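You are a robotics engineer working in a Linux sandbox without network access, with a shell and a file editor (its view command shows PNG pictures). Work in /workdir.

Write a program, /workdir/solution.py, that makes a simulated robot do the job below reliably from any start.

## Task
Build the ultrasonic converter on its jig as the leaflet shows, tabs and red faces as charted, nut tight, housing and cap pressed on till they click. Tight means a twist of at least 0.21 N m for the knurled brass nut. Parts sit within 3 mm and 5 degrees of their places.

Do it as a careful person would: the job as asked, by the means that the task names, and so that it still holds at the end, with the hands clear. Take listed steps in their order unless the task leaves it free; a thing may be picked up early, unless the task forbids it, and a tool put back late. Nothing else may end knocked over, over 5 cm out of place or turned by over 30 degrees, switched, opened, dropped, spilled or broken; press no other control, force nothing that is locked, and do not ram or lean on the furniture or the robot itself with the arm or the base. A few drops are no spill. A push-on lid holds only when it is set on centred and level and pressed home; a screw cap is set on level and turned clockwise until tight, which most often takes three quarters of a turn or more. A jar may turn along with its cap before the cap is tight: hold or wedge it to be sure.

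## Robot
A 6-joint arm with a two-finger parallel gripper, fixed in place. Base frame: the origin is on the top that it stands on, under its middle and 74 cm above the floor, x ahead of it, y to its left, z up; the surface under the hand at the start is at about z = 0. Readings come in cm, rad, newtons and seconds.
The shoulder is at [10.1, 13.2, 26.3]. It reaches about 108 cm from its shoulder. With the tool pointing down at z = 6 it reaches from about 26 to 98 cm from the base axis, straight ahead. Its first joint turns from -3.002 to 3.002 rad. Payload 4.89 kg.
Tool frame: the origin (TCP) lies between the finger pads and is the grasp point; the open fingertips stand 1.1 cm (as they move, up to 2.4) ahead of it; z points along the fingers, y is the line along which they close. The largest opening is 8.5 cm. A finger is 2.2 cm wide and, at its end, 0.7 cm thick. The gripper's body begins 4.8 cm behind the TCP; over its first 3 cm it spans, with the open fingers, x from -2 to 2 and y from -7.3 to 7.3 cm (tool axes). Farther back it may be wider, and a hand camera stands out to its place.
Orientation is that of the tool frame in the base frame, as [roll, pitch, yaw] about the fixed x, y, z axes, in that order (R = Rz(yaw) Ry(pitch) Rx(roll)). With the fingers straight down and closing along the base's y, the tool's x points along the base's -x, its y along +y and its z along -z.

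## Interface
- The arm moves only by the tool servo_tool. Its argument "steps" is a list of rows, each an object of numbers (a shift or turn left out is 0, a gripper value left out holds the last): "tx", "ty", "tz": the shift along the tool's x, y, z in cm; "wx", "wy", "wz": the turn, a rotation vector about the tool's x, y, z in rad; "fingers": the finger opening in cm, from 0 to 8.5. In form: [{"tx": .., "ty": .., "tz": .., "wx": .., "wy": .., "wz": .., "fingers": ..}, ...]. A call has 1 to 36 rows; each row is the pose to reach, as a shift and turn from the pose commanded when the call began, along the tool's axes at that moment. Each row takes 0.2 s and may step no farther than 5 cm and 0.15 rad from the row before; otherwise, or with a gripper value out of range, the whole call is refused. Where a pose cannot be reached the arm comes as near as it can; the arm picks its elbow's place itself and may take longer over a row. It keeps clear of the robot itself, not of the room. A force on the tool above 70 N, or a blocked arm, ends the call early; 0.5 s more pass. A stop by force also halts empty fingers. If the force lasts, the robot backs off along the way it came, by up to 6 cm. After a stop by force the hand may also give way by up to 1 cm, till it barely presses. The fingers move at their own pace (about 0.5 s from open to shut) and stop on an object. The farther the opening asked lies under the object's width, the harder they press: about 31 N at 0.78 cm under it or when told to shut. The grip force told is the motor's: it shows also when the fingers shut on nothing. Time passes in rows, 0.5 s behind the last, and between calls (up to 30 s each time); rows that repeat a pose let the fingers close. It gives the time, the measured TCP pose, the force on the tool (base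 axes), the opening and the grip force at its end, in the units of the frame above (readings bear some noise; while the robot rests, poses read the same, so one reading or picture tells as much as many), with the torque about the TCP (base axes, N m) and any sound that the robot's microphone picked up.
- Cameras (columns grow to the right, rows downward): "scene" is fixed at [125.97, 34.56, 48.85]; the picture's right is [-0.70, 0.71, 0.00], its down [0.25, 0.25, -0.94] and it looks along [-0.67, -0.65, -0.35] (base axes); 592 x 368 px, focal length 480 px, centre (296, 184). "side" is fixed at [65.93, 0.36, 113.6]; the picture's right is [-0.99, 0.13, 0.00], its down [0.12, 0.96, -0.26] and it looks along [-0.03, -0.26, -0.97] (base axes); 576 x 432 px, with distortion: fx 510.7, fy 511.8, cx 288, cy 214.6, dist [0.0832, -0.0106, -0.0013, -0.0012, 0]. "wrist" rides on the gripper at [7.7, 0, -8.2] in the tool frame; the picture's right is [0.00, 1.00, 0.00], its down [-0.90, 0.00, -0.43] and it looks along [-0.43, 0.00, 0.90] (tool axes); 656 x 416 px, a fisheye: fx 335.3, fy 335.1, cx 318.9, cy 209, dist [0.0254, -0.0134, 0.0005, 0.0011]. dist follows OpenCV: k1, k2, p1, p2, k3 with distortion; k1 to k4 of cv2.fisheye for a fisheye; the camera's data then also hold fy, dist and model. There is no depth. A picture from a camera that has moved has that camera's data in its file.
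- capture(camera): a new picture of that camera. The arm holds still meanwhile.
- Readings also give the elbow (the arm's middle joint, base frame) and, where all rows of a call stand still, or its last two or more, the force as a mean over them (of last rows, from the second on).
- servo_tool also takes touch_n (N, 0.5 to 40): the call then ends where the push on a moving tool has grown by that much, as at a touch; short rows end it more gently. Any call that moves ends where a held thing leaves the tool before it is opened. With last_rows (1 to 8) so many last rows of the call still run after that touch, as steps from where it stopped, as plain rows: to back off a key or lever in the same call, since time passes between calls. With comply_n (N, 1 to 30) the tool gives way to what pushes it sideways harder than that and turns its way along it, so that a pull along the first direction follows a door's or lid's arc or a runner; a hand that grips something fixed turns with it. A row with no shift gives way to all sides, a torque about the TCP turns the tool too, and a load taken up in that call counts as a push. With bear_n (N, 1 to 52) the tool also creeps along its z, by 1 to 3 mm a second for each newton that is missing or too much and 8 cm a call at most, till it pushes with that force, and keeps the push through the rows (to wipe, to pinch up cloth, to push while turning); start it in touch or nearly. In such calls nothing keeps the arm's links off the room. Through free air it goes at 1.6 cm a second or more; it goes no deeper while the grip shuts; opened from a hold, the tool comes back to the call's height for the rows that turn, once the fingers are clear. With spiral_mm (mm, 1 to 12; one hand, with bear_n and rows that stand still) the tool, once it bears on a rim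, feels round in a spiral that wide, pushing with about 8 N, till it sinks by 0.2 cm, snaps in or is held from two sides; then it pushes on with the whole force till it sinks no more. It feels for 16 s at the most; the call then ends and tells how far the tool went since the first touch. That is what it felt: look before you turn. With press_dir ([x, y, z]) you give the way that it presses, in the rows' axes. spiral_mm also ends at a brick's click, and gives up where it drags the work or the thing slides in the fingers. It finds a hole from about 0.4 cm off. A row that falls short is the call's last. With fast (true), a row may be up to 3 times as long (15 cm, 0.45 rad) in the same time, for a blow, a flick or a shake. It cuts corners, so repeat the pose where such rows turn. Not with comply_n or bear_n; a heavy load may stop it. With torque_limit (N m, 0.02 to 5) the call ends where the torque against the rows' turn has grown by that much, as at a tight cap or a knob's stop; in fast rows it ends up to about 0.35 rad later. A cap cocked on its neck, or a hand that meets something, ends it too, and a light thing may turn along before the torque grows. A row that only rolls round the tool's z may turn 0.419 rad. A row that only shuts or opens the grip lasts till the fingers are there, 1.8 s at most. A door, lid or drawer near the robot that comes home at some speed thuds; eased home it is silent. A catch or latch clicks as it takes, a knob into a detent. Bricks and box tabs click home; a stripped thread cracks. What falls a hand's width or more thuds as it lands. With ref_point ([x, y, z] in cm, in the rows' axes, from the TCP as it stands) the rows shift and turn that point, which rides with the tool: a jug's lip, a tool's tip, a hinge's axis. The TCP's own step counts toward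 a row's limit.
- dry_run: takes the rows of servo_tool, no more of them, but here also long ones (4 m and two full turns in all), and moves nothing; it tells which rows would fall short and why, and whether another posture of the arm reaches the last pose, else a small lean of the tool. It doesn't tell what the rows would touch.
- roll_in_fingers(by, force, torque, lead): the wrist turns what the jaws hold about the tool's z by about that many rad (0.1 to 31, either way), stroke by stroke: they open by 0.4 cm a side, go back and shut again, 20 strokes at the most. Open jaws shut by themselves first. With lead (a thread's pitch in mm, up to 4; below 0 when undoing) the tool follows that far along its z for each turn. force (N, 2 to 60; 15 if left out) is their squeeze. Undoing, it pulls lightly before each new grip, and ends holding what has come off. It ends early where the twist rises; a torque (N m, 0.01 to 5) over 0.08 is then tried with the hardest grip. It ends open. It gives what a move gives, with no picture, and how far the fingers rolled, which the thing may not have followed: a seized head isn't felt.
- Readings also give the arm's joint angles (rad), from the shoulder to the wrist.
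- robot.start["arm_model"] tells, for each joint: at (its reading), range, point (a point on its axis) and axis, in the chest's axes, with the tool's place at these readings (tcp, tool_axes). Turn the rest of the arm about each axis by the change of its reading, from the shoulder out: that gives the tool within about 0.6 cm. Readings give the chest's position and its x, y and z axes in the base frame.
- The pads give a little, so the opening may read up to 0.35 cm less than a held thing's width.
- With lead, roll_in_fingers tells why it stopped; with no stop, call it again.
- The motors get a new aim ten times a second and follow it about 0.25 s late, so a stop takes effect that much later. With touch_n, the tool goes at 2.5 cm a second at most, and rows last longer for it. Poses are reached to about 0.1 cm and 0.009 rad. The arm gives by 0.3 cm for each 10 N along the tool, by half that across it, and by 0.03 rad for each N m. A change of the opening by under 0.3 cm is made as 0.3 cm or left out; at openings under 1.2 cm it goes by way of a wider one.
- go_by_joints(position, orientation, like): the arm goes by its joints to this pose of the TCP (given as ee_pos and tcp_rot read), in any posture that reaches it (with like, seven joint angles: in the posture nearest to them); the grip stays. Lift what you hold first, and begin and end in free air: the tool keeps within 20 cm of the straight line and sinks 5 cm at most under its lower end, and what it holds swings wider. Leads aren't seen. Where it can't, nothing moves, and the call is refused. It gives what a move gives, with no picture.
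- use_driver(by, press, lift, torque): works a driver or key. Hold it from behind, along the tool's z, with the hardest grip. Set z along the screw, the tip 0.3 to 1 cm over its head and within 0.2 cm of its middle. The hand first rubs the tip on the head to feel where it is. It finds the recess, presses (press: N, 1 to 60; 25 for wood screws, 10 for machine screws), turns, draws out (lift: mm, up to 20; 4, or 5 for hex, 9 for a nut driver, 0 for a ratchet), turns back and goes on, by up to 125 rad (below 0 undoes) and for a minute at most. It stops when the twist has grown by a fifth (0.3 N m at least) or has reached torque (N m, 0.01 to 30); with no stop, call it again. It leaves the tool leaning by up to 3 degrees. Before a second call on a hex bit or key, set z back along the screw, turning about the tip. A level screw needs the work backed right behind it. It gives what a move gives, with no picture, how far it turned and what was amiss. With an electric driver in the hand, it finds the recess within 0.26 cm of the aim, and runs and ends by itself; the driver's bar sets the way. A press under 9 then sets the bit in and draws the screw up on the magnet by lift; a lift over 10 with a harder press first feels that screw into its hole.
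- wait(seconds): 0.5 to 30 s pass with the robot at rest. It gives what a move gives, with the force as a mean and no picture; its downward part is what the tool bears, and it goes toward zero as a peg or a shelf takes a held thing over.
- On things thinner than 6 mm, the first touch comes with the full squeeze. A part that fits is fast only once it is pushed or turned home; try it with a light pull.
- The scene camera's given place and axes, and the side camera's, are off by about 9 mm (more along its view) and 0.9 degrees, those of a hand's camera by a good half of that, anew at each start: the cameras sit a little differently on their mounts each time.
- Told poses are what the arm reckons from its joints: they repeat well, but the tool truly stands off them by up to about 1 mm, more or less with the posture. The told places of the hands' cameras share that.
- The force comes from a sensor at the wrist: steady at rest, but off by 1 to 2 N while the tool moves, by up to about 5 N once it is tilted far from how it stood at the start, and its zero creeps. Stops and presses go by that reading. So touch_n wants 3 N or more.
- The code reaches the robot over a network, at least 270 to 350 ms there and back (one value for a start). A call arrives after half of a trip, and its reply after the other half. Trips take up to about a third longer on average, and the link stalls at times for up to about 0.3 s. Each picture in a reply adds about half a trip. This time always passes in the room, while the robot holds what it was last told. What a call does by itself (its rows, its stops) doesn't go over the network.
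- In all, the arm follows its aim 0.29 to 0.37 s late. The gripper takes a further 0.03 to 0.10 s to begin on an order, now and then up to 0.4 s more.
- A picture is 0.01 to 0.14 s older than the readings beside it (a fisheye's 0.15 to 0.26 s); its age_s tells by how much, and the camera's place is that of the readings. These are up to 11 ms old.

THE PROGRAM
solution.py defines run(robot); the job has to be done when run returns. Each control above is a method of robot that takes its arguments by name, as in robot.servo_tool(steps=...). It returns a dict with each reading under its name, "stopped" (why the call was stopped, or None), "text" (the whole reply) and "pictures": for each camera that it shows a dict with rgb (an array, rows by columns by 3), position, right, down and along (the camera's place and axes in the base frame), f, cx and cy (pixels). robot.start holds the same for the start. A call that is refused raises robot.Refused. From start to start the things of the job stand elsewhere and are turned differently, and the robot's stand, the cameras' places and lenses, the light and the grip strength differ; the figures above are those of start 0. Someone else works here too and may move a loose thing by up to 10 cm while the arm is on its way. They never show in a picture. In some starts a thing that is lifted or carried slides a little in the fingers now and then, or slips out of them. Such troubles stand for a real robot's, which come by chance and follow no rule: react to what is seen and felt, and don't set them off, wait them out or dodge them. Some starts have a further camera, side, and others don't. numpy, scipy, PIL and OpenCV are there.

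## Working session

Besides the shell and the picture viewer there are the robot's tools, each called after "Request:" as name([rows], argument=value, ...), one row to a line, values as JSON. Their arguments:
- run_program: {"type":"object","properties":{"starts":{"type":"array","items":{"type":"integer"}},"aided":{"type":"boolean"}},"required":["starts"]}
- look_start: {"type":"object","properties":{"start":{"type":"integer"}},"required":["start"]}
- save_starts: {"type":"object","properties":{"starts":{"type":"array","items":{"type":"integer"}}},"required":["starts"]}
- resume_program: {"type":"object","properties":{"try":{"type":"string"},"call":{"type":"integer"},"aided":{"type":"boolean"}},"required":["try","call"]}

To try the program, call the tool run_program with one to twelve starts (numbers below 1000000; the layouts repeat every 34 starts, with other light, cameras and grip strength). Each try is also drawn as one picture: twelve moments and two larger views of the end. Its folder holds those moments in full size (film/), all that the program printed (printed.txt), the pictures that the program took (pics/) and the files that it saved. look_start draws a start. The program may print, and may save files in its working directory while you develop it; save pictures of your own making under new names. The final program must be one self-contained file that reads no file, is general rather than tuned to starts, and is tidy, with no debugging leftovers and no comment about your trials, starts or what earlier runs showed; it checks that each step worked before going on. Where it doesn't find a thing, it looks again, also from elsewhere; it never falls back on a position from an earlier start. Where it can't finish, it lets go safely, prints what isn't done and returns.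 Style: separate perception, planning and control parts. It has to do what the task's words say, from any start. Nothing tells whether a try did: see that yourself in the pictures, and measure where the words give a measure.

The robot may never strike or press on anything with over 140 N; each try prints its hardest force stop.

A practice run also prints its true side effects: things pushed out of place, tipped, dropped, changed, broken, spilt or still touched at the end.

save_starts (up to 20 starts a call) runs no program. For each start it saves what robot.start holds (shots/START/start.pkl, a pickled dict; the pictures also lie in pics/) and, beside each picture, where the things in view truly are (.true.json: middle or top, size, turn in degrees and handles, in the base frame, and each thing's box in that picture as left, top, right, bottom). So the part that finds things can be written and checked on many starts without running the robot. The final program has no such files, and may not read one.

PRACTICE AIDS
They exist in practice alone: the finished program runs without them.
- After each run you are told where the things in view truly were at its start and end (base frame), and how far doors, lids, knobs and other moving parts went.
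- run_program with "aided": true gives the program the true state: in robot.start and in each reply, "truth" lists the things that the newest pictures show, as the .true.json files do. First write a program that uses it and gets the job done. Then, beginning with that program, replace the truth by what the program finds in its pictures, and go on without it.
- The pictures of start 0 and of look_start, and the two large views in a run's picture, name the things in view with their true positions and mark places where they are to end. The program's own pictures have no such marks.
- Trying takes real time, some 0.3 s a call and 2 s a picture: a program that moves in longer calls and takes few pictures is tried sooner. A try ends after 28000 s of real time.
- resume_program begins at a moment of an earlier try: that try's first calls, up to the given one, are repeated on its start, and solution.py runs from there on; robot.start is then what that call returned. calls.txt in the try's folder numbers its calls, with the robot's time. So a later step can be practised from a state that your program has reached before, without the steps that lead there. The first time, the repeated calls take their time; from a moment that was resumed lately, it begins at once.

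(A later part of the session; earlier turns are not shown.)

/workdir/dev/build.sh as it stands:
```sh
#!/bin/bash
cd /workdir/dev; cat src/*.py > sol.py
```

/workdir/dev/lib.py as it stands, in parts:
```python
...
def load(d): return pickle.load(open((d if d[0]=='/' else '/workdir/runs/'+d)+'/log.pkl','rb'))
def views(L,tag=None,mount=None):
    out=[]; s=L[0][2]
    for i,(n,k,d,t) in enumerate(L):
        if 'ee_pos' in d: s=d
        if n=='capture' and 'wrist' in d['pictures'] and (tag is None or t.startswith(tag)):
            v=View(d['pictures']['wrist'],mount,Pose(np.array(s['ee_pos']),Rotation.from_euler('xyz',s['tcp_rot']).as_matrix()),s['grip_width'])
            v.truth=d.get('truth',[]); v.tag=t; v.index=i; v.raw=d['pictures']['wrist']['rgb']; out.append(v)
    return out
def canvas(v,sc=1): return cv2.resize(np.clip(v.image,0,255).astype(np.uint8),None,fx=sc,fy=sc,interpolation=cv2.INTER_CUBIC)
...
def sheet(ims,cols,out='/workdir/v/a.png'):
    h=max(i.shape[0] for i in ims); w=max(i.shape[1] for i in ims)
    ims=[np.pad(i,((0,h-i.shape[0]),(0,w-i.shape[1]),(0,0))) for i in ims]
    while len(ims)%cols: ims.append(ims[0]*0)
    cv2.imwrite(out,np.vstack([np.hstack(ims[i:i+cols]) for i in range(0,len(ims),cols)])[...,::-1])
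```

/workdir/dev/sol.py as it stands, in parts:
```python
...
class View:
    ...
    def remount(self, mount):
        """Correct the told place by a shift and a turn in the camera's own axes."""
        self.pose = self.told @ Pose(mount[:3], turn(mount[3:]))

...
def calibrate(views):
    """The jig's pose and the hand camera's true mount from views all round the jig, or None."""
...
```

```bash
cd /workdir; cat dev/src/c_view.py dev/src/d_edges.py dev/src/e_jig.py
```

```text
# ----------------------------------------------------------------------------
# Perception: cameras and colours
# ----------------------------------------------------------------------------

BENCH_RGB = np.array([110.0, 132.0, 150.0])


class View:
    """A picture with its camera; colours are balanced on the blue bench top."""

    def __init__(self, picture, mount=None, hand=None, opening=None):
        axes = np.array([picture["right"], picture["down"], picture["along"]], float).T
        u, _, vt = np.linalg.svd(axes)
        self.told = Pose(np.array(picture["position"], float), u @ vt)
        self.focal = np.array([picture["f"], picture.get("fy", picture["f"])], float)
        self.centre = np.array([picture["cx"], picture["cy"]], float)
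        self.model, self.dist = picture.get("model"), picture.get("dist")
        self.hand, self.opening = hand, opening
        self.remount(np.zeros(6) if mount is None else mount)
        self.image = self._balanced(np.asarray(picture["rgb"], np.float32)[..., :3])

    def remount(self, mount):
        """Correct the told place by a shift and a turn in the camera's own axes."""
        self.pose = self.told @ Pose(mount[:3], turn(mount[3:]))

    @staticmethod
    def _balanced(image):
        pixels = cv2.blur(image, (5, 5))[::4, ::4].reshape(-1, 3)
        r, g, b = pixels.T
        tint = (b - r) / (b + r + 10)
        bench = pixels[(tint > 0.06) & (tint < 0.26) & (g > r) & (g < b + 3) & (g > 50)]
        if len(bench) < 200:
            return image
        bench = bench[bench[:, 1] >= np.percentile(bench[:, 1], 30)]
        return image * (BENCH_RGB / np.median(bench, 0)).astype(np.float32)

    def _fisheye(self, theta):
        k, t2 = self.dist, theta * theta
        return 1 + t2 * (k[0] + t2 * (k[1] + t2 * (k[2] + t2 * k[3])))

    def _distort(self, xy):
        k1, k2, p1, p2, k3 = self.dist
        x, y = xy[..., 0], xy[..., 1]
        r2 = np.minimum(x * x + y * y, 2.0)
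        gain = 1 + r2 * (k1 + r2 * (k2 + r2 * k3))
        return np.stack([x * gain + 2 * p1 * x * y + p2 * (r2 + 2 * x * x),
                         y * gain + p1 * (r2 + 2 * y * y) + 2 * p2 * x * y], -1)

    def project(self, points):
        local = self.pose.into(points)
        if self.model == "fisheye":
            r = np.hypot(local[..., 0], local[..., 1]) + 1e-9
            theta = np.arctan2(r, local[..., 2])
            xy = local[..., :2] * (theta * self._fisheye(np.minimum(theta, 1.4)) / r)[..., None]
        else:
            xy = local[..., :2] / np.maximum(local[..., 2:], 1e-3)
            if self.dist is not None:
                xy = self._distort(xy)
        return xy * self.focal + self.centre

    def rays(self, pixels):
        seen = (np.asarray(pixels, float) - self.centre) / self.focal
        if self.model == "fisheye":
            r = np.linalg.norm(seen, axis=-1, keepdims=True) + 1e-9
            theta = r
            for _ in range(6):
                theta = r / self._fisheye(theta)
            local = np.concatenate([seen * np.sin(theta) / r, np.cos(theta)], -1)
        else:
            xy = seen
            for _ in range(0 if self.dist is None else 6):
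                xy = xy + seen - self._distort(xy)
            local = np.concatenate([xy, np.ones_like(xy[..., :1])], -1)
        return unit(local @ self.pose.R.T)

    def on_level(self, pixels, z):
        """Where these pixels' rays meet the level z."""
        rays = self.rays(pixels)
        reach = (z - self.pose.p[2]) / np.minimum(rays[..., 2], -1e-3)
        return self.pose.p + rays * reach[..., None]

    def shows(self, points, margin=0.1):
        """Which points lie in the picture and are not behind the fingers."""
        uv = self.project(points)
        height, width = self.image.shape[:2]
        seen = ((uv > 3) & (uv < [width - 4, height - 4])).all(-1)
        if self.model == "fisheye":
            seen &= np.linalg.norm((uv - self.centre) / self.focal, axis=-1) < 1.05
        if self.hand is not None:
            eye, ends = self.hand.into(self.pose.p), self.hand.into(points)
            for low, high in finger_boxes(self.opening):
                seen &= ~crosses_box(eye, ends, low - margin, high + margin)
        return seen

    def sample(self, pixels, blur=cv2.INTER_LINEAR):
        """Colours at an array of pixel positions."""
        flat = np.asarray(pixels, np.float32).reshape(-1, 2)
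        rows = -(-len(flat) // 1024)
        grid = np.resize(flat, (rows, 1024, 2))
        colours = cv2.remap(self.image, grid, None, blur, borderMode=cv2.BORDER_REPLICATE)
        return colours.reshape(-1, 3)[:len(flat)].reshape(np.shape(pixels)[:-1] + (3,))

    def colours(self, points):
        return self.sample(self.project(points))


def ramp(value, zero, one):
    return np.clip((value - zero) / (one - zero), 0, 1)


def blueness(c):
    return (c[..., 2] - c[..., 0]) / (c[..., 2] + c[..., 0] + 15)


def is_bench(c):
    return ramp(blueness(c), 0.06, 0.11) * ramp(c[..., 1], 30, 45)


def is_green(c):
    return ramp((c[..., 1] - np.maximum(c[..., 0], c[..., 2])) / (c[..., 1] + 15), 0.03, 0.12)


def is_red(c):
    r, g, b = c[..., 0], c[..., 1], c[..., 2]
    return ramp((r - g) / (r + 15), 0.15, 0.35) * ramp((g - b) / np.maximum(r - b, 1), 0.32, 0.2)


def is_neutral(c):
    return (1 - is_bench(c)) * ramp(np.ptp(c, axis=-1) / (c.max(-1) + 15), 0.35, 0.22)


def is_dark(c):
    return (1 - is_bench(c)) * ramp(c.max(-1), 105, 70)


# ----------------------------------------------------------------------------
# Perception: laying a thing's edges on the pictures
#
# An outline is a function from the eye's place to rows of (point, direction),
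# all in the thing's own frame.
# ----------------------------------------------------------------------------

MOUNT_SPREAD = np.array([0.6, 0.6, 0.6, 0.015, 0.015, 0.015])


def _circle(radius, z, count):
    angles = np.linspace(0, 2 * np.pi, count, endpoint=False)
    return np.c_[radius * heading(angles) + z * UP, heading(angles + np.pi / 2)]


def _stroke(start, end, count):
    points = np.linspace(start, end, 2 * count + 1)[1::2]
    return np.c_[points, np.tile(unit(np.subtract(end, start)), (count, 1))]


def _rectangle(low, high, z, count):
    corners = [(low[0], low[1], z), (high[0], low[1], z), (high[0], high[1], z), (low[0], high[1], z)]
    return np.vstack([_stroke(corners[i - 1], corners[i], count) for i in range(4)])


def _flanks(radius, low, high, eye, count):
    """The two lines along which a cylinder turns away from the eye."""
    half = np.arccos(min(radius / (np.hypot(eye[0], eye[1]) + 1e-9), 1))
    feet = radius * heading(bearing(eye) + np.array([half, -half]))
    return np.vstack([_stroke(foot + low * UP, foot + high * UP, count if half > 0.3 else 0) for foot in feet])


class Probe:
    """The contrast along short lines across a thing's edges in one view."""
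    STEP = 0.25

    def __init__(self, view, outline, pose, reach, others=()):
        edges = outline(pose.into(view.pose.p))
        points = pose.out(edges[:, :3])
        seen = view.shows(points) & in_sight(view.pose.p, points, others, 0.03)
        self.share = seen.mean()
        self.points = points = points[seen]
        pixels = view.project(points)
        rates = np.stack([(view.project(points + 0.01 * e) - pixels) * 100 for e in np.eye(3)], -1)
        along = unit(np.einsum("nij,nj->ni", rates, edges[seen, 3:] @ pose.R.T))
        self.normals = along[:, ::-1] * [-1, 1]
        self.rates = np.einsum("ni,nij->nj", self.normals, rates)
        steps = np.arange(-reach - 1.5, reach + 1.51, self.STEP)
        self.steps = steps[3:-3]
        if not len(points):
            self.contrast = np.zeros((0, len(self.steps)))
            return
        lines = pixels[:, None] + self.normals[:, None] * steps[:, None]
        colours = sum(view.sample(lines + side * along[:, None], cv2.INTER_CUBIC) for side in (-1, 0, 1)) / 3
        change = np.linalg.norm(colours[:, 6:] - colours[:, :-6], axis=-1)
        self.contrast = cv2.GaussianBlur(change / (colours[:, 3:-3].mean(-1) + 60), (0, 0), 1.2, sigmaY=0.01)

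    def nearest_edges(self, reach):
        """For each line, where the likeliest edge lies (in pixels) and how clear it is (0 to 1)."""
        c = self.contrast
        peaks = np.zeros_like(c)
        peaks[:, 1:-1] = np.where((c[:, 1:-1] >= c[:, 2:]) & (c[:, 1:-1] > c[:, :-2]), c[:, 1:-1], 0)
        best = np.clip(np.argmax(np.sqrt(peaks) * np.exp(-0.5 * (self.steps / reach) ** 2), 1), 1, c.shape[1] - 2)
        rows = np.arange(len(c))
        before, at, after = c[rows, best - 1], c[rows, best], c[rows, best + 1]
        fraction = np.clip(0.5 * (before - after) / (before - 2 * at + after - 1e-9), -1, 1)
        return self.steps[best] + self.STEP * fraction, ramp(peaks[rows, best], 0.03, 0.12)


@dataclass
class Fit:
    pose: Pose
    support: float          # the share of the edges that the pictures bear out
    mount: np.ndarray = None


def slide(view, outline, pose, reach, ways=np.eye(3)[:2], others=()):
    """Shift a pose along two directions, by up to `reach` pixels, to where its edges are clearest."""
    probe = Probe(view, outline, pose, 1.5 * reach, others)
    if len(probe.points) < 8:
        return pose
    rates = probe.rates @ np.transpose(ways)
    sizes = np.maximum(np.abs(rates).max(0), 0.3 * np.abs(rates).max())
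    shifts = grid(*[np.arange(-reach, reach + 0.1, 0.75) / size for size in sizes], 0)[:, :2]
    at = np.clip((shifts @ rates.T - probe.steps[0]) / probe.STEP + 0.5, 0, len(probe.steps) - 1).astype(int)
    clearness = probe.contrast / (probe.contrast + 0.15)
    return pose.shifted(shifts[clearness[np.arange(len(rates)), at].mean(1).argmax()] @ ways)


def fit_edges(views, outline, pose, spread, reaches=(4, 2.5, 1.5, 1.5), others=(), axes=np.eye(3), mount=None):
    """Refine a pose on the views' edges.

    `spread` tells how far it may be off: shifts along `axes`, then turns about them.  Given a
    `mount`, the camera's place on the hand is refined too."""
    stiffness = np.diag(1 / np.r_[spread, MOUNT_SPREAD] ** 2)
    moved = np.zeros(12)
    for reach in reaches:
        rows, gaps, weights = [], [], []
        for view in views:
            probe = Probe(view, outline, pose, reach, others)
            gap, weight = probe.nearest_edges(reach)
            lever = np.cross(probe.points - pose.p, probe.rates)
            eye_lever = np.cross(probe.points - view.pose.p, probe.rates)
            camera = -np.c_[probe.rates @ view.pose.R, eye_lever @ view.pose.R] * (mount is not None)
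            rows.append(np.c_[probe.rates @ axes, lever @ axes, camera])
            gaps.append(gap)
            weights.append(weight)
        rows, gaps, weights = np.vstack(rows), np.concatenate(gaps), np.concatenate(weights)
        step = np.zeros(12)
        for scale in (1.0, 0.6, 0.4, 0.3, 0.3):
            trust = 2 * weights / (1 + ((gaps - rows @ step) / (scale * reach)) ** 2)
            step = np.linalg.solve(rows.T * trust @ rows + stiffness, rows.T @ (trust * gaps) - stiffness @ moved)
        moved += step
        pose = Pose(pose.p + axes @ step[:3], turn(axes @ step[3:6]) @ pose.R)
        if mount is not None:
            mount = mount + step[6:]
            for view in views:
                view.remount(mount)
    borne_out = weights * ramp(np.abs(gaps - rows @ step), 1.2, 0.6)
    return Fit(pose, float(borne_out.sum() / (len(borne_out) + 4)), mount)


# ----------------------------------------------------------------------------
# Perception: the jig
# ----------------------------------------------------------------------------

def _jig_patches():
    """Points on and around the jig, with the colour that each should have and its weight."""
    along, across = np.linspace(4.1, 7.2, 5), np.array([-0.95, -0.75, 0.75, 0.95])
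    plate = grid([-7, -5.5, -4, 4, 5.5, 7], [-3.2, -2.2, 2.2, 3.2], PLATE[2])
    wall = np.linspace(-2.5, 2.5, 4)
    block = np.vstack([grid(wall, [-3.3, 3.3], [2.0, 3.4]), grid([-3.3, 3.3], wall, [2.0, 3.4]),
                       grid([-2.8, 2.8], [-2.8, 2.8], 4.2)])
    bench = np.vstack([grid(np.linspace(-8, 8, 7), [-8.5, 8.5], 0), grid([-10.5, 10.5], [-4, 0, 4], 0)])
    return [(grid(-along, across, PLATE[2]), is_green, 1.0), (grid(along, across, PLATE[2]), is_red, 1.0),
            (plate, is_neutral, 1.0), (block, lambda c: 1 - is_bench(c), 0.5), (bench, is_bench, 1.0)]


def jig_likeness(view, places):
    """How much the picture looks like the jig (0 to 1) for each row of x, y, yaw."""
    cos, sin = np.cos(places[:, 2:]), np.sin(places[:, 2:])
    to_eye = view.pose.p[:2] - places[:, :2]
    eyes = np.stack([cos * to_eye[:, :1] + sin * to_eye[:, 1:], cos * to_eye[:, 1:] - sin * to_eye[:, :1],
                     np.full_like(cos, view.pose.p[2])], -1)
    total, weights = 0.0, 0.0
    for local, test, weight in _jig_patches():
        x, y, z = local.T
        points = np.stack([places[:, :1] + cos * x - sin * y, places[:, 1:2] + sin * x + cos * y,
                           z + 0 * cos], -1)
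        clear = ~crosses_box(eyes, local, np.array([-3.25, -3.25, 0]), np.array(BLOCK))
        if test in (is_green, is_red):
            clear &= ~crosses_box(eyes, local, np.array([-2.2, -2.2, 0]), np.array([2.2, 2.2, 6]))
        match = test(view.colours(points)) * view.shows(points) * clear
        total = total + weight * (match.sum(1) + 0.6) / (clear.sum(1) + 2)
        weights += weight
    return total / weights


def spot_jig(view):
    """Rough places of the jig in one picture, as (likeness, pose), the best first."""
    smooth = cv2.blur(view.image, (2, 2))
    yaws = np.radians(np.arange(0, 360, 10))
    starts = []
    for test, side in ((is_green, 1), (is_red, -1)):
        _, _, stats, middles = cv2.connectedComponentsWithStats((test(smooth) > 0.5).astype(np.uint8))
        for area, middle in sorted(zip(stats[1:, 4], middles[1:]), key=lambda s: -s[0])[:25]:
            label = view.on_level(middle, PLATE[2])
            if area >= 4 and 20 < np.hypot(*label[:2]) < 105:
                places = np.c_[(label + side * 5.7 * heading(yaws))[:, :2], yaws]
                scores = jig_likeness(view, places)
                starts.append((scores.max(), places[scores.argmax()]))
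    moves = grid([-1, 0, 1], [-1, 0, 1], [-0.1, 0, 0.1])
    found = []
    for _, place in sorted(starts, key=lambda s: -s[0])[:4]:
        for size in (1.0, 1.0, 0.5, 0.5, 0.25, 0.25):
            scores = jig_likeness(view, place + size * moves)
            place = place + size * moves[scores > scores.max() - 0.004].mean(0)
        found.append((float(scores.max()), Pose.level([place[0], place[1], 0], place[2])))
    return sorted(found, key=lambda f: -f[0])


def jig_outline(eye):
    """The jig's edges in its own frame, as an eye at this place sees them."""
    near, far, side = LABEL
    edges = [_rectangle((-x, -y), (x, y), z, 14) for x, y, z in (PLATE, BLOCK)]
    for way in (1, -1):
        corners = [(way * x, y, PLATE[2]) for x, y in ((near, side), (far, side), (far, -side), (near, -side))]
        edges += [_stroke(a, b, 10) for a, b in zip(corners, corners[1:])]
    edges += [_circle(radius, z, 40) for radius, z in STEPS]
    edges += [_circle(BOLT_TIP_RADIUS, BOLT_TOP, 20), _flanks(BOLT_RADIUS, SEAT + 0.5, BOLT_TOP - 0.4, eye, 22)]
    edges = np.vstack(edges)
    return edges[in_sight(eye, edges[:, :3], jig_solids(Pose(np.zeros(3)))[:-1]
                          + [Cylinder.between(Pose(np.zeros(3)), BOLT_TIP_RADIUS, 0, BOLT_TOP)], -0.02)]


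def calibrate(views):
    """The jig's pose and the hand camera's true mount from views all round the jig, or None."""
    marks = np.vstack([grid([-7, 7], [-5, 5], PLATE[2]), [[0, 0, SEAT]]])
    sightings = []
    for view in views:
        for _, rough in spot_jig(view)[:1]:
            fit = fit_edges([view], jig_outline, slide(view, jig_outline, rough, 10),
                            (1, 1, 1, 0.02, 0.02, 0.1), (8, 6, 4, 3, 2, 1.5))
            if fit.support > 0.45:
                sightings.append((view, view.project(fit.pose.out(marks)), fit.pose))
    if len(sightings) < 3:
        return None

    def misfit(values):
        jig, mount = Pose.level([values[0], values[1], 0], values[2]), values[3:]
        for view, _, _ in sightings:
            view.remount(mount)
        return np.concatenate([(view.project(jig.out(marks)) - pixels).ravel() for view, pixels, _ in sightings]
                              + [mount / MOUNT_SPREAD])

    first = sightings[0][2]
    values = least_squares(misfit, np.r_[first.p[:2], first.yaw, np.zeros(6)], loss="soft_l1").x
    misfit(values)
    return fit_edges([view for view, _, _ in sightings], jig_outline, Pose.level([values[0], values[1], 0], values[2]),
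                     (1, 1, 0.03, 0.001, 0.001, 0.1), (4, 3, 2, 1.5, 1.5), mount=values[3:])
```

```bash
cd /workdir; cat dev/src/m_arm.py dev/src/n_grasp.py
```

```text
# ----------------------------------------------------------------------------
# Planning: the arm and the room it needs
# ----------------------------------------------------------------------------

SHOULDER = np.array([6.0, 0.0, 26.3])
UPPER_ARM, FOREARM, SIDESTEP, WRIST, HAND = 42.5, 39.2, 13.4, 10.0, 24.2
JOINT_LOW = np.array([-2.85, -1.5, 0.3, -1.05, 0.5, -2.9])
JOINT_HIGH = np.array([2.85, 1.85, 2.7, 4.65, 2.64, 2.9])


def joints_for(tool):
    """The six joint angles for a tool pose (elbow up), or None if it is out of reach."""
    wrist = tool.p - HAND * tool.axis - SHOULDER
    reach = np.hypot(wrist[0], wrist[1])
    if reach < SIDESTEP + 1:
        return None
    base = wrap(bearing(wrist) - np.arcsin(SIDESTEP / reach))
    ahead, left = heading(base), heading(base + np.pi / 2)
    link = unit(np.cross(tool.axis, left))
    end = wrist - SIDESTEP * left - WRIST * link
    bend = (end @ end - UPPER_ARM ** 2 - FOREARM ** 2) / (2 * UPPER_ARM * FOREARM)
    if abs(bend) > 1:
        return None
    elbow = np.arccos(bend)
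    lift = np.arctan2(end @ ahead, end[2]) - np.arctan2(FOREARM * np.sin(elbow), UPPER_ARM + FOREARM * bend)
    pitch = lift + elbow - np.arctan2(-link[2], link @ ahead)
    roll = np.arctan2(np.cross(-link, tool.R[:, 0]) @ tool.axis, -link @ tool.R[:, 0])
    joints = np.array([base, lift, elbow, pitch, np.arccos(tool.axis @ left), roll])
    return joints if (joints >= JOINT_LOW).all() and (joints <= JOINT_HIGH).all() else None


def arm_at(joints):
    """The tool pose and the places of the elbow and the three wrist joints."""
    base, lift, bend, pitch, swing, roll = joints
    ahead, left = heading(base), heading(base + np.pi / 2)

    def along(angle):
        return np.sin(angle) * ahead + np.cos(angle) * UP

    elbow = SHOULDER + UPPER_ARM * along(lift)
    first = elbow + FOREARM * along(lift + bend)
    link = along(np.pi / 2 + lift + bend - pitch)
    second = first + SIDESTEP * left
    third = second + WRIST * link
    z = np.cos(swing) * left + np.sin(swing) * np.cross(left, link)
    x = -np.cos(roll) * link - np.sin(roll) * np.cross(z, link)
    return Pose(third + HAND * z, np.stack([x, np.cross(z, x), z], 1)), (elbow, first, second, third)


def _balls(start, end, radius, count):
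    return np.c_[np.linspace(start, end, count), np.full(count, radius)]


def _skin(low, high, spacing):
    """Points all over a box's surface."""
    points = grid(*[np.linspace(a, b, int((b - a) / spacing) + 2) for a, b in zip(low, high)])
    return points[((points == low) | (points == high)).any(1)]


@lru_cache(maxsize=None)
def finger_points(opening):
    return np.vstack([_skin(low, high, 0.8 if high[2] > 0 else 1.5) for low, high in finger_boxes(opening)])


def thing_points(thing):
    """Points on the rims of a thing's round bodies."""
    around = heading(np.linspace(0, 2 * np.pi, 12, endpoint=False))
    return np.vstack([solid.pose.out(solid.radius * around + z * UP) for solid in thing.solids()
                      if isinstance(solid, Cylinder) for z in (-solid.half, 0, solid.half)])


HAND_BALLS = np.vstack([_balls([0, 0, -11], [0, 0, -24], 4.2, 5),
                        [[8.2, 0, -9.3, 2.3], [5.3, 0, -10.5, 1.6], [-4.5, 0, -10.5, 2.3]]])


def _nearest(solids, points, radii=0.0):
    gaps = [(points[:, 2] - radii).min()] + [(solid.distance(points) - radii).min() for solid in solids]
    return float(min(gaps))


def _apart(balls, others):
    gaps = np.linalg.norm(balls[:, None, :3] - others[None, :, :3], axis=-1) - balls[:, 3:] - others[:, 3]
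    return float(gaps.min())


def arm_room(joints, solids):
    """The least gap of arm, wrist and camera to the solids, the bench and the robot itself."""
    tool, (elbow, first, second, third) = arm_at(joints)
    left = heading(joints[0] + np.pi / 2)
    trunk = np.vstack([_balls(SHOULDER - 14 * UP, SHOULDER + 2 * UP, 7.0, 4),
                       _balls(SHOULDER, SHOULDER + 15 * left, 7.0, 4),
                       _balls(SHOULDER + 13.8 * left, elbow + 13.8 * left, 5.5, 10)])
    forearm = _balls(elbow, first, 4.8, 10)
    wrist = np.vstack([_balls(first, second, 5.0, 4), _balls(1.4 * second - 0.4 * third, third, 5.0, 4),
                       [[*(third - 3 * tool.axis), 4.5]]])
    hand = np.c_[tool.out(HAND_BALLS[:, :3]), HAND_BALLS[:, 3]]
    fingers = _balls(tool.out([0, -4, -4]), tool.out([0, 4, -4]), 4.0, 3)
    body = np.vstack([forearm, wrist, hand])
    return min(_nearest(solids + STAND, body[:, :3], body[:, 3]),
               _apart(np.vstack([forearm[-1:], wrist, hand, fingers]), trunk),
               _apart(np.vstack([hand[[0, 1, 5, 6, 7]], fingers]), np.vstack([forearm, wrist[:2]])))


def finger_room(tool, opening, solids):
    """The least gap of the fingers to the solids, the bench and the robot's stand."""
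    near = [s for s in solids + STAND if s.distance(tool.p) < 16]
    return _nearest(near, tool.out(finger_points(round(opening, 1))))


def has_room(tool, opening, solids, gap, arm_gap=1.0):
    joints = joints_for(tool)
    return (joints is not None and finger_room(tool, opening, solids) >= gap
            and arm_room(joints, solids) >= arm_gap)


def line(start, end, step=4.0, swing=0.12):
    """Poses along the straight way from one pose to another, without the first."""
    rotation = Rotation.from_matrix(start.R.T @ end.R).as_rotvec()
    count = int(max(np.linalg.norm(end.p - start.p) / step, np.linalg.norm(rotation) / swing)) + 1
    return [Pose(start.p + f * (end.p - start.p), start.R @ turn(f * rotation))
            for f in np.arange(1, count + 1) / count]


def _sweep(start, end):
    """Joint angles from one posture to another, in steps that fit a row."""
    poses = [arm_at(joints)[0] for joints in np.linspace(start, end, 7)]
    pace = max(max(np.linalg.norm(a.p - b.p) / 4.5, a.angle_to(b) / 0.135) for a, b in zip(poses, poses[1:]))
    return list(np.linspace(start, end, int(6 * pace) + 2)[1:])


def _lookouts(joints):
    """Postures above a given one, from which the way across the bench is likelier to be free."""
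    tool = arm_at(joints)[0]
    lifted = [joints_for(tool.shifted(rise * UP)) for rise in (6, 14)]
    hub = np.array([joints[0], 0.05, 1.85, 1.9, np.pi / 2, joints[5]])
    return [[]] + [[q] for q in lifted if q is not None] + [[hub]] + [[q, hub] for q in lifted if q is not None]


def plan_path(joints, goal, opening, solids, load=None):
    """Tool poses from a posture to a goal that keep clear of all; `load` is a held thing in the tool frame."""
    end = joints_for(goal)
    if end is None:
        return None
    carried = None if load is None else thing_points(load)

    def room(q):
        tool = arm_at(q)[0]
        gaps = [finger_room(tool, opening, solids), arm_room(q, solids)]
        return min(gaps + ([] if load is None else [_nearest(solids + STAND, tool.out(carried))]))

    ends = [(arm_at(q)[0].p, room(q)) for q in (joints, end)]

    def enough(q):
        place = arm_at(q)[0].p
        return room(q) >= min([2.5] + [gap - 0.3 + 0.1 * np.linalg.norm(place - p) for p, gap in ends])

    routes = [[joints, *rise, *fall[::-1], end] for rise in _lookouts(joints) for fall in _lookouts(end)]
    for route in sorted(routes, key=lambda r: np.abs(np.diff(r, axis=0))[:, :5].sum() + 0.1 * len(r)):
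        legs = [_sweep(a, b) for a, b in zip(route, route[1:])]
        halves = [q for a, leg in zip(route, legs) for q in np.linspace(a, leg[-1], 2 * len(leg) + 1)[1:]]
        if all(enough(q) for q in halves):
            return [arm_at(q)[0] for leg in legs for q in leg]
    return None


# ----------------------------------------------------------------------------
# Planning: how to take a thing and where to set it
# ----------------------------------------------------------------------------

GAPE = 1.5          # the fingers come and go this much wider than the thing
STANDOFF = 7.0      # from this far back along the fingers
CAMERA = np.array([7.7, 0.0, -8.2])
TILTS = np.radians([0, 10, -10, 20, -20, 30, -30, 40, -40, 50, -50, 60, -60, 70, -70])


def pointing_down(facing, tilt=0.0):
    """Tool axes with the camera towards `facing`, and the fingers swung that way by `tilt`."""
    return turn(facing * UP) @ np.diag([1.0, -1.0, -1.0]) @ turn([0, tilt, 0])


def backed(tool, by):
    return tool.shifted(-by * tool.axis)


@dataclass
class Grasp:
    """A way to take a thing: the tool's pose, and the thing as it then lies in the tool frame."""
    tool: Pose
    load: Thing
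    tilt: float
    cost: float

    @property
    def opening(self):
        return 2 * self.load.kind.radius + GAPE

    @property
    def way_out(self):
        lifted = self.tool.shifted(1.5 * UP)
        return [lifted, backed(lifted, STANDOFF - 1.5)]


def grasp_pose(thing, facing, tilt):
    """The tool pose that has the thing's flanks between the pads and the fingertips off the bench."""
    kind, axes = thing.kind, pointing_down(facing, tilt)
    tip, lean = fingertip(2 * kind.radius), abs(np.sin(tilt))
    if thing.lying:
        depth = min(1.5, (kind.radius - 0.15 - 1.1 * lean) / np.cos(tilt))
        pad, spot = np.array([0, 0, tip - depth]), thing.pose.out([0, 0, 1.5 if kind is HOUSING else 0])
    else:
        corner = 0.8 * np.clip(tilt / 0.8, -1, 1)
        height = max(thing.foot + kind.grip, 0.12 + (1.1 - abs(corner)) * lean)
        pad, spot = np.array([-corner, 0, tip]), np.r_[thing.pose.p[:2], height]
    return Pose(spot - axes @ pad, axes)


def find_grasps(bench, thing):
    """The ways to take a thing, about the best first; they are worked out as they are asked for."""
    if thing.lying:
        facings = bearing(thing.pose.axis) + np.array([0, np.pi])
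    else:
        facings = thing.pose.yaw + np.radians(np.arange(0, 360, 15))
    others, opening = bench.solids(without=thing), 2 * thing.kind.radius + GAPE
    for lean in np.unique(np.abs(TILTS)):
        found = []
        for facing in facings:
            for tilt in TILTS[np.abs(TILTS) == lean]:
                tool = grasp_pose(thing, facing, tilt)
                grasp = Grasp(tool, thing.at(tool.inverse() @ thing.pose), tilt, 0.0)
                stations = [tool, backed(tool, 3), backed(tool, STANDOFF), *grasp.way_out]
                if (all(joints_for(pose) is not None for pose in stations)
                        and finger_room(tool, opening, thing.solids()) > 0.05
                        and _misses_tab(grasp.load)
                        and all(has_room(pose, opening, others, 0.05) for pose in stations)):
                    grasp.cost = _awkwardness(grasp, others)
                    found.append(grasp)
        yield from sorted(found, key=lambda g: g.cost)


def _misses_tab(load):
    return load.kind is not ELECTRODE or abs(load.pose.R[1, 0]) < 0.55


def _awkwardness(grasp, others):
    joints = joints_for(grasp.tool)
    fingers = grasp.tool.out(finger_points(round(grasp.opening, 1)))
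    beside = min(solid.distance(fingers).min() for solid in others)
    cost = 3 * max(0, 1.0 - beside) + max(0, 4 - arm_room(joints, others)) + 0.1 * abs(joints[5])
    cost += 0.5 * (grasp.tilt < 0)
    if grasp.load.kind is ELECTRODE:
        cost += 3 * abs(grasp.load.pose.R[1, 0])
    return cost


def holding(load, place):
    """The tool pose that brings a held thing to a place."""
    return place @ load.pose.inverse()


def plan_fitting(bench, load, seat, free_yaw):
    """A pose of the thing on its seat for which the hand has room all the way down the bolt."""
    solids, opening = bench.solids(), 2 * load.kind.radius + GAPE
    rise = hover_rise(load.kind, seat)
    options = []
    for yaw in np.radians(np.arange(0, 360, 15)) if free_yaw else [0]:
        place = Pose(seat.p, turn(yaw * UP) @ seat.R)
        tool = holding(load, place).shifted(release_gap(load) * UP)
        if all(has_room(tool.shifted(f * rise * UP), opening, solids, 0.05) for f in (0, 0.5, 1.2)):
            across = abs(tool.R[:, 1] @ bench.jig.R[:, 0])
            options.append((3 * across + 0.3 * abs(joints_for(tool)[5]) + abs(joints_for(tool)[4] - np.pi / 2), place))
    return min(options, key=lambda o: o[0])[1] if options else None


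def hover_rise(kind, seat):
    """How far over its seat a thing is clear of the bolt, or the cap of the connector."""
    top = STEPS[0][1] + HOUSING.height + CONNECTOR[1] if kind is CAP else BOLT_TOP
    return top + 1.0 - (seat.p[2] - kind.height / 2)


def release_gap(load):
    """How far over its seat a thing is let go, so that the fingertips stay above what is there."""
    return max(0.0, 0.12 - load.kind.grip)


def plan_parking(bench, thing, load, rolls):
    """A free spot in easy reach to set a held thing down on; `rolls` lists the attitudes it may have there."""
    solids, opening = bench.solids(without=thing), 2 * thing.kind.radius + GAPE
    spots = bench.jig.out(grid(np.arange(-36, 37, 3), np.arange(-21, 7, 3), 0.0))
    gaps = np.min([solid.distance(spots + UP) for solid in solids + STAND], 0)
    strain = np.abs(np.linalg.norm(spots[:, :2] - SHOULDER[:2], axis=1) - 58)
    costs = 0.1 * strain + 0.03 * np.linalg.norm(spots - bench.jig.p, axis=1) + np.maximum(0, 10 - gaps)
    for spot in spots[np.argsort(costs)[:12]]:
        options = []
        for axes in rolls:
            for yaw in np.radians(np.arange(0, 360, 20)):
                parked = thing.at(Pose(spot, turn(yaw * UP) @ axes))
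                place = parked.pose.shifted(-parked.foot * UP)
                tool = holding(load, place)
                stations = (tool, tool.shifted(3 * UP), backed(tool, STANDOFF))
                if all(has_room(pose, opening, solids, 0.05) for pose in stations):
                    joints = joints_for(tool)
                    cost = abs(joints[4] - np.pi / 2) + 0.2 * abs(joints[5]) + max(0, 5 - arm_room(joints, solids))
                    options.append((cost, place))
        if options:
            return min(options, key=lambda o: o[0])[1]
    return None


def find_viewpoints(bench, joints, target, distance, tilts, facings=None, opening=8.5, sight=0.26):
    """Tool poses from which the hand camera has a clear view of a point, the handiest first.

    The point is to show `sight` rad from the tool's z, towards the fingers."""
    solids, found = bench.solids(), []
    for tilt in tilts:
        for facing in np.radians(np.arange(0, 360, 20)) if facings is None else facings:
            axes = pointing_down(facing, tilt)
            eye = target - distance * axes @ [-np.sin(sight), 0, np.cos(sight)]
            tool = Pose(eye - axes @ CAMERA, axes)
            if has_room(tool, opening, solids, 2.0, 2.0) and in_sight(eye, target + UP, STAND, 0.5):
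                found.append((2 * abs(tilt) + 0.4 * np.abs(joints_for(tool) - joints).sum(), tool))
    return [tool for _, tool in sorted(found, key=lambda f: f[0])]
```

```bash
cd /workdir; cat dev/src/p_control.py dev/src/r_look.py dev/dev_wrap.py dev/exp2.py dev/lib.py
```

```text
# ----------------------------------------------------------------------------
# Control
# ----------------------------------------------------------------------------

class Hand:
    """Turns poses in the base frame into the robot's calls, and keeps its last readings."""

    def __init__(self, robot):
        self.robot = robot
        self.asked = float(min(robot.start["grip_width"], 8.5))
        self._note(robot.start)

    def _note(self, reply):
        self.reply = reply
        self.pose = Pose(np.array(reply["ee_pos"], float), Rotation.from_euler("xyz", reply["tcp_rot"]).as_matrix())
        self.joints = np.delete(reply["joint angles"], 2)
        self.opening = reply["grip_width"]
        self.force = np.array(reply["contact_force"], float)
        return reply

    def _rows(self, poses):
        rows = []
        for pose in poses:
            step = self.pose.inverse() @ pose
            values = np.r_[step.p, Rotation.from_matrix(step.R).as_rotvec()]
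            rows.append(dict(zip(("tx", "ty", "tz", "wx", "wy", "wz"), map(float, values))))
        return rows

    def follow(self, poses, opening=None, **options):
        """Go through the poses; tells why the move was stopped, or None."""
        poses = list(poses)
        while poses:
            lead = line(self.pose, poses[0], 4.9, 0.147)[:-1]
            poses = lead + poses
            count = next((i for i, pose in enumerate(poses[:34]) if self.pose.angle_to(pose) > 2.8), 34)
            batch, poses = poses[:count], poses[count:]
            rows = self._rows(batch + batch[-1:])
            if opening is not None:
                self.asked = rows[0]["fingers"] = float(np.clip(opening, 0, 8.5))
            if self._note(self.robot.servo_tool(steps=rows, **options))["stopped"]:
                return self.reply["stopped"]
            if np.linalg.norm(self.pose.p - batch[-1].p) > 1.5 or self.pose.angle_to(batch[-1]) > 0.08:
                return "fell short"
        return None

    def straight(self, goal, step=4.0, **options):
        return self.follow(line(self.pose, goal, step), **options)

    def fingers(self, opening):
        self.asked = float(np.clip(opening, 0, 8.5))
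        self._note(self.robot.servo_tool(steps=[{"fingers": self.asked}] * 3))

    def picture(self, camera="wrist"):
        return self.robot.capture(camera=camera)["pictures"][camera]


# ----------------------------------------------------------------------------
# The job: getting about and looking
# ----------------------------------------------------------------------------

class Scout:
    """Moves the hand through free air, and keeps the picture of the bench up to date."""

    def __init__(self, robot):
        self.hand = Hand(robot)
        self.bench = Bench()
        self.mount = None
        self.load = None

    def look(self):
        return View(self.hand.picture(), self.mount, self.hand.pose, self.hand.opening)

    def travel(self, goal, opening=None):
        """Go to a pose by a free way; tells whether the hand got there."""
        width = self.hand.opening if opening is None else opening
        path = plan_path(self.hand.joints, goal, width, self.bench.solids(), self.load)
        return path is not None and self.hand.follow(path, opening) is None

    def look_at(self, target, distance, tilts=(0, 0.3, -0.3, 0.6, -0.6), facings=None):
        """A view of a point from the handiest place, or None."""
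        for tool in find_viewpoints(self.bench, self.hand.joints, target, distance, tilts, facings)[:4]:
            if self.travel(tool, 8.5):
                return self.look()
        return None

    def find_jig(self):
        """Look for the jig where the start pictures hint at it, else all round; then measure it."""
        hints = [hint for picture in self.hand.robot.start["pictures"].values() for hint in spot_jig(View(picture))]
        hints = [bearing(pose.p - SHOULDER) for score, pose in sorted(hints, key=lambda h: -h[0])[:2] if score > 0.6]
        for way in hints + list(np.radians([0, -45, -90, -135, 45, 90, 135])):
            lookout = Pose(SHOULDER + 38 * heading(way) + 8 * UP, pointing_down(way + np.pi, -0.2))
            if self.travel(lookout, 8.5):
                for score, rough in spot_jig(self.look())[:1]:
                    if score > 0.72 and self._measure_jig(rough):
                        return
        raise Trouble("the jig was not found")

    def _place_jig(self, jig):
        """Until the leaflet and the chart are measured, keep off all the bench's back."""
        self.bench.jig = jig
        self.bench.cards = [jig @ Pose.level([x, 13, 0]) for x in (-40, 0, 40)]

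    def _measure_jig(self, rough):
        self._place_jig(rough)
        views = []
        for distance, tilt, way in ((24, 0.0, 0), (20, -0.3, 1), (28, -0.3, 2), (23, 0.15, 3), (19, -0.15, 4)):
            facings = rough.yaw + np.pi * (0.4 * way + np.array([0, 0.15, -0.15]))
            view = self.look_at(rough.out(5 * UP), distance, (tilt, tilt / 2), facings)
            views += [] if view is None else [view]
        fit = calibrate(views)
        if fit is None or fit.support < 0.55:
            return False
        self.mount = fit.mount
        self._place_jig(fit.pose)
        return True



# ---- dev harness
import pickle, traceback, time as _time
np.set_printoptions(precision=2,suppress=True,linewidth=200)
class Rec:
    def __init__(s,robot):
        s.r=robot; s.start=robot.start; s.Refused=robot.Refused; s.log=[('start',{},dict(robot.start),'')]; s.tag=''
    def __getattr__(s,name):
        f=getattr(s.r,name)
        def call(**kw):
            r=f(**kw); d=dict(r)
            if name!='capture': d.pop('truth',None)
            s.log.append((name,kw,d,s.tag)); return r
        return call
    def save(s): pickle.dump(s.log,open('log.pkl','wb'))
KINDS={'white insulating sleeve':SLEEVE,'copper electrode':ELECTRODE,'piezo ring':RING,'steel back mass':MASS,'thick washer':WASHER,'knurled brass nut':NUT,'black converter housing':HOUSING,'red dust cap':CAP}
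def run(robot):
    R=Rec(robot); s=Scout(R)
    try:
        R.tag='jig'; s.find_jig(); J=s.bench.jig; print('jig',J.p,np.degrees(J.yaw),s.mount*[1,1,1,100,100,100],len(R.log))
        R.log.append(('cal',{},dict(p=J.p,R=J.R,mount=s.mount),''))
        R.tag='survey'; side=np.sign(J.into(SHOULDER)[0])
        for x,y in ((38,-1),(19,0),(0,0),(-19,0),(-38,-1)):
            v=s.look_at(J.out([side*x,y,0]),40)
            if v is None: print('no view',x)
        T={}
        for n,k,d,t in R.log:
            for x in d.get('truth',[]): T[(x['name'],tuple(x['centre']))]=x
        seen=set(); s.bench.cards=[J@Pose.level([x,17,0]) for x in (-40,0,40)]
        for x in sorted(T.values(),key=lambda x:side*J.into(x['centre'])[0]):
            key=(x['name'],x['tilt'])
            if x['name'] in KINDS and key not in seen:
                seen.add(key); R.tag='close '+x['name']
                v=s.look_at(np.array(x['centre']),22 if 'housing' in x['name'] else 19,(0,0.3,-0.3,0.6,-0.6,0.85))
                if v is None: print('no close view',x['name'])
    finally: R.save()
from sol import *
import pickle,time,glob,os,sys
np.set_printoptions(precision=2,suppress=True,linewidth=200)
KINDS={'white insulating sleeve':SLEEVE,'copper electrode':ELECTRODE,'piezo ring':RING,'steel back mass':MASS,'thick washer':WASHER,'knurled brass nut':NUT,'black converter housing':HOUSING,'red dust cap':CAP}
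def load(d): return pickle.load(open((d if d[0]=='/' else '/workdir/runs/'+d)+'/log.pkl','rb'))
def views(L,tag=None,mount=None):
    out=[]; s=L[0][2]
    for i,(n,k,d,t) in enumerate(L):
        if 'ee_pos' in d: s=d
        if n=='capture' and 'wrist' in d['pictures'] and (tag is None or t.startswith(tag)):
            v=View(d['pictures']['wrist'],mount,Pose(np.array(s['ee_pos']),Rotation.from_euler('xyz',s['tcp_rot']).as_matrix()),s['grip_width'])
            v.truth=d.get('truth',[]); v.tag=t; v.index=i; v.raw=d['pictures']['wrist']['rgb']; out.append(v)
    return out
def canvas(v,sc=1): return cv2.resize(np.clip(v.image,0,255).astype(np.uint8),None,fx=sc,fy=sc,interpolation=cv2.INTER_CUBIC)
def dots(im,v,P,sc=1,col=(255,255,0),r=10):
    for u in v.project(P): cv2.circle(im,tuple(np.round(((np.clip(u,-99,999)+.5)*sc-.5)*16).astype(int)),r,col,-1,cv2.LINE_AA,4)
    return im
def draw(im,v,outline,pose,sc=1,col=(255,255,0)):
    P=pose.out(outline(pose.into(v.pose.p))[:,:3]); return dots(im,v,P[v.shows(P)],sc,col)
def crop(im,v,p,half,sc=1):
    u=(v.project(np.array(p,float))*sc).astype(int); h=int(half*sc); im=np.pad(im,((h,h),(h,h),(0,0))); u=np.clip(u,0,[im.shape[1]-2*h,im.shape[0]-2*h]); return np.ascontiguousarray(im[u[1]:u[1]+2*h,u[0]:u[0]+2*h])
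def text(im,s): cv2.putText(im,s,(3,12),0,.42,(255,255,0)); return im
def sheet(ims,cols,out='/workdir/v/a.png'):
    h=max(i.shape[0] for i in ims); w=max(i.shape[1] for i in ims)
    ims=[np.pad(i,((0,h-i.shape[0]),(0,w-i.shape[1]),(0,0))) for i in ims]
    while len(ims)%cols: ims.append(ims[0]*0)
    cv2.imwrite(out,np.vstack([np.hstack(ims[i:i+cols]) for i in range(0,len(ims),cols)])[...,::-1])
```

```bash
cd /workdir; cat dev/exp1.py | head -150; ls runs runs/013_start0; ls runs/013_start0/pics
```

```text
import pickle
np.set_printoptions(precision=3,suppress=True,linewidth=200)
LOG=[]
JIG=Pose.level([51.06,-27.56,0],np.pi)
def mk(kind,x,y,z,yaw=0,flip=False):
    P=Pose.level([x,y,z+kind.height/2],np.radians(yaw))
    if flip: P=Pose(P.p,P.R@turn([np.pi,0,0]))
    return Thing(kind,P)
class X:
    def __init__(s,robot):
        s.r=robot; s.h=Hand(robot); B=s.B=Bench(JIG)
        B.boards=[Pose.level([28.9,-22,0],np.radians(-173)),Pose.level([71,-34.8,0],np.radians(151))]
        B.cards=[JIG@Pose.level([-26,17,0]),JIG@Pose.level([24,19,0])]
        s.T=dict(sleeve=mk(SLEEVE,64.3,-34.5,2),e1=mk(ELECTRODE,33.35,-18.4,2,-5),e2=mk(ELECTRODE,34.04,-24.42,2,-161),r1=mk(RING,69.5,-37.4,2),r2=mk(RING,72.4,-32.2,2,flip=True),e3=mk(ELECTRODE,23.83,-19.68,2,22),e4=mk(ELECTRODE,24.6,-25.65,2,179),r3=mk(RING,77.77,-35.12,2),r4=mk(RING,74.83,-40.34,2,flip=True),
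                 mass=mk(MASS,95.15,-24.7,0),washer=mk(WASHER,67.24,-29.31,2),nut=mk(NUT,96.05,-36,0),cap=mk(CAP,50,-8.4,0))
        a=heading(np.radians(-55.)); s.T['housing']=Thing(HOUSING,Pose(np.array([35.6,-37.4,2.85])-0.65*a,np.stack([-UP,np.cross(a,-UP),a],1)))
        B.loose=list(s.T.values()); s.load=None
    def cap(s,tag,c='wrist'):
        r=s.r.capture(camera=c); r=dict(r); r['state']=s.h.reply; r['tag']=tag; LOG.append(r); return r
    def tr(s,tag,name,c='wrist'):
        if name in('electrode','piezo ring'): s.cap(tag,c); return
        for t in s.cap(tag,c).get('truth',[]):
            if name in t['name']: print('   T',tag,t['name'],t['centre'],t['yaw'],t['tilt'],t['foot_top_z'],t['size']); out=t
    def st(s,tag):
        r=s.h.reply; print(' ',tag,s.h.pose.p,'F',r['contact_force'],'T',r['wrist_torque'],'w',r['grip_width'],r['grip_force'],r['stopped'],[l for l in r['text'].split('\n') if not l.split(':')[0] in r and not l.startswith('truth')][:3])
    def travel(s,goal,opening=None):
        P=plan_path(s.h.joints,goal,opening or s.h.opening,s.B.solids(),s.load); assert P,'no path'
        why=s.h.follow(P,opening)
        if why: print('TRAVEL',why,s.h.reply['text'][:300]); raise Trouble()
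    def pick(s,n,g):
        t=s.T[n]; print('==',n,'tilt',np.degrees(g.tilt),g.cost)
        s.travel(backed(g.tool,STANDOFF),g.opening); s.h.straight(backed(g.tool,STANDOFF)); s.cap(n+'_look')
        s.h.straight(backed(g.tool,1.5),2); why=s.h.straight(g.tool,0.5,touch_n=6); print('  err',s.h.pose.p-g.tool.p,why)
        s.h.fingers(2*t.kind.radius-(0.5 if t.kind is not HOUSING else 0.9)); s.st('grip')
        s.load=t.at(s.h.pose.inverse()@t.pose); s.B.loose.remove(t)
        s.h.follow(line(s.h.pose,g.way_out[0],0.7)+line(*g.way_out,2)); s.cap(n+'_held')
    def put(s,n,foot,yaw=None,flip=False,upright=False,go=True):
        t=s.T[n]; seat=JIG@Pose.level([0,0,foot+t.kind.height/2],yaw or 0)
        if flip: seat=Pose(seat.p,seat.R@turn([np.pi,0,0]))
        for g in find_grasps(s.B,t):
            place=plan_fitting(s.B,g.load,seat,yaw is None)
            if place is not None: break
        s.pick(n,g); tool=holding(s.load,place); rise=hover_rise(t.kind,seat)
        s.travel(tool.shifted((rise+1)*UP)); s.h.straight(tool.shifted(rise*UP)); s.cap(n+'_above')
        s.h.straight(tool.shifted((rise-.6)*UP),0.3); print('  err',s.h.pose.p-tool.p)
        s.tool=tool; s.place=place; s.rise=rise
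        if not go: return
        for z,step in ((rise-1.6,0.15),(release_gap(s.load),0.4)):
            why=s.h.straight(tool.shifted(z*UP),step,touch_n=4); print('  err',s.h.pose.p-tool.p,why)
        s.cap(n+'_in'); s.h.fingers(g.opening); s.load=None; s.B.built.append(t.at(place))
        s.h.straight(tool.shifted(rise*UP)); s.tr(n+'_done',t.kind.name)
    def park(s,n,tilt=None):
        t=s.T[n]
        for g in find_grasps(s.B,t):
            if tilt and abs(g.tilt)<tilt: continue
            place=plan_parking(s.B,t,g.load,[np.eye(3)])
            if place is not None: break
        s.pick(n,g); tool=holding(s.load,place); print('park',place.p,tool.axis)
        s.travel(tool.shifted(3*UP)); s.cap(n+'_overpark'); s.h.straight(tool.shifted(.8*UP)); s.h.straight(tool.shifted(-.5*UP),0.1,touch_n=3); s.st('down'); print(s.h.pose.p-tool.p)
        s.h.fingers(g.opening); s.load=None; t.pose=place; s.B.loose.append(t); s.h.straight(backed(tool,STANDOFF)); s.tr(n+'_parked',t.kind.name)
runs:
003_start0
004_start0
005_start0
006_start0
007_start0
008_start0
009_start0
010_start0
011_start0
012_start0
013_start0
013_start1
013_start10
013_start11
013_start2
013_start3
013_start4
013_start5
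013_start6
013_start7
013_start8
013_start9

runs/013_start0:
calls.txt
film
film.png
log.pkl
pics
printed.txt
solution.py
000_scene.json
000_scene.png
000_side.json
000_side.png
000_wrist.json
000_wrist.png
002_wrist.json
002_wrist.png
005_wrist.json
005_wrist.png
007_wrist.json
007_wrist.png
010_wrist.json
010_wrist.png
014_wrist.json
014_wrist.png
017_wrist.json
017_wrist.png
019_wrist.json
019_wrist.png
022_wrist.json
022_wrist.png
025_wrist.json
025_wrist.png
027_wrist.json
027_wrist.png
030_wrist.json
030_wrist.png
032_wrist.json
032_wrist.png
035_wrist.json
035_wrist.png
037_wrist.json
037_wrist.png
040_wrist.json
040_wrist.png
042_wrist.json
042_wrist.png
044_wrist.json
044_wrist.png
047_wrist.json
047_wrist.png
050_wrist.json
050_wrist.png
052_wrist.json
052_wrist.png
```

View /workdir/start0/pics/000_side.png

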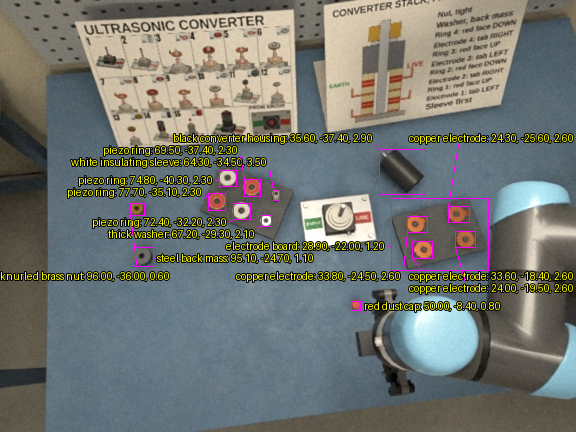

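```bash
cd /workdir/dev; ./build.sh; cat > c0.py <<'E'
from lib import *
D={}
for s in range(12):
    L=load('013_start%d'%s); V=views(L); J=[v for v in V if v.tag=='jig']
    f=calibrate(J[-5:])
    if f is None: print(s,'none'); continue
    for v in V: v.remount(f.mount)
    D[s]=(f,V); print(s,f.support,[v.tag[:12] for v in V if v.tag!='jig'].__len__())
pickle.dump(D,open('data13.pkl','wb'))
f,V=D[1]
sheet([canvas(v) for v in V if v.tag=='survey'],3)
print(V[7].truth[:3])
E
python3 c0.py; ls -la data13.pkl
```

```text
0 0.8174453417832865 14
1 0.7855381349525264 14
2 0.7603319432963026 0
3 0.8509236337977611 14
4 0.8325391681858815 14
5 0.8805875472747885 14
6 0.8342531364841032 14
7 0.8451519536048039 13
8 0.7936524154615848 14
9 0.823864823281928 14
10 0.8320925606317799 14
11 0.8295378774878686 14
[{'name': 'white insulating sleeve', 'centre': [36.8, -20.4, 3.5], 'size': [1.4, 1.4, 2.9], 'yaw': -91.0, 'tilt': 0, 'foot_top_z': [2.0, 4.9]}, {'name': 'copper electrode', 'centre': [19.7, -53.2, 2.6], 'size': [4.3, 3.8, 1.2], 'yaw': 56.0, 'tilt': 0, 'foot_top_z': [2.0, 3.2]}, {'name': 'piezo ring', 'centre': [31.0, -8.3, 2.3], 'size': [3.8, 3.8, 0.6], 'yaw': -91.0, 'tilt': 0, 'foot_top_z': [2.0, 2.7]}]
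-rw-r--r-- 1 agent agent 1044645887 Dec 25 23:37 data13.pkl
```

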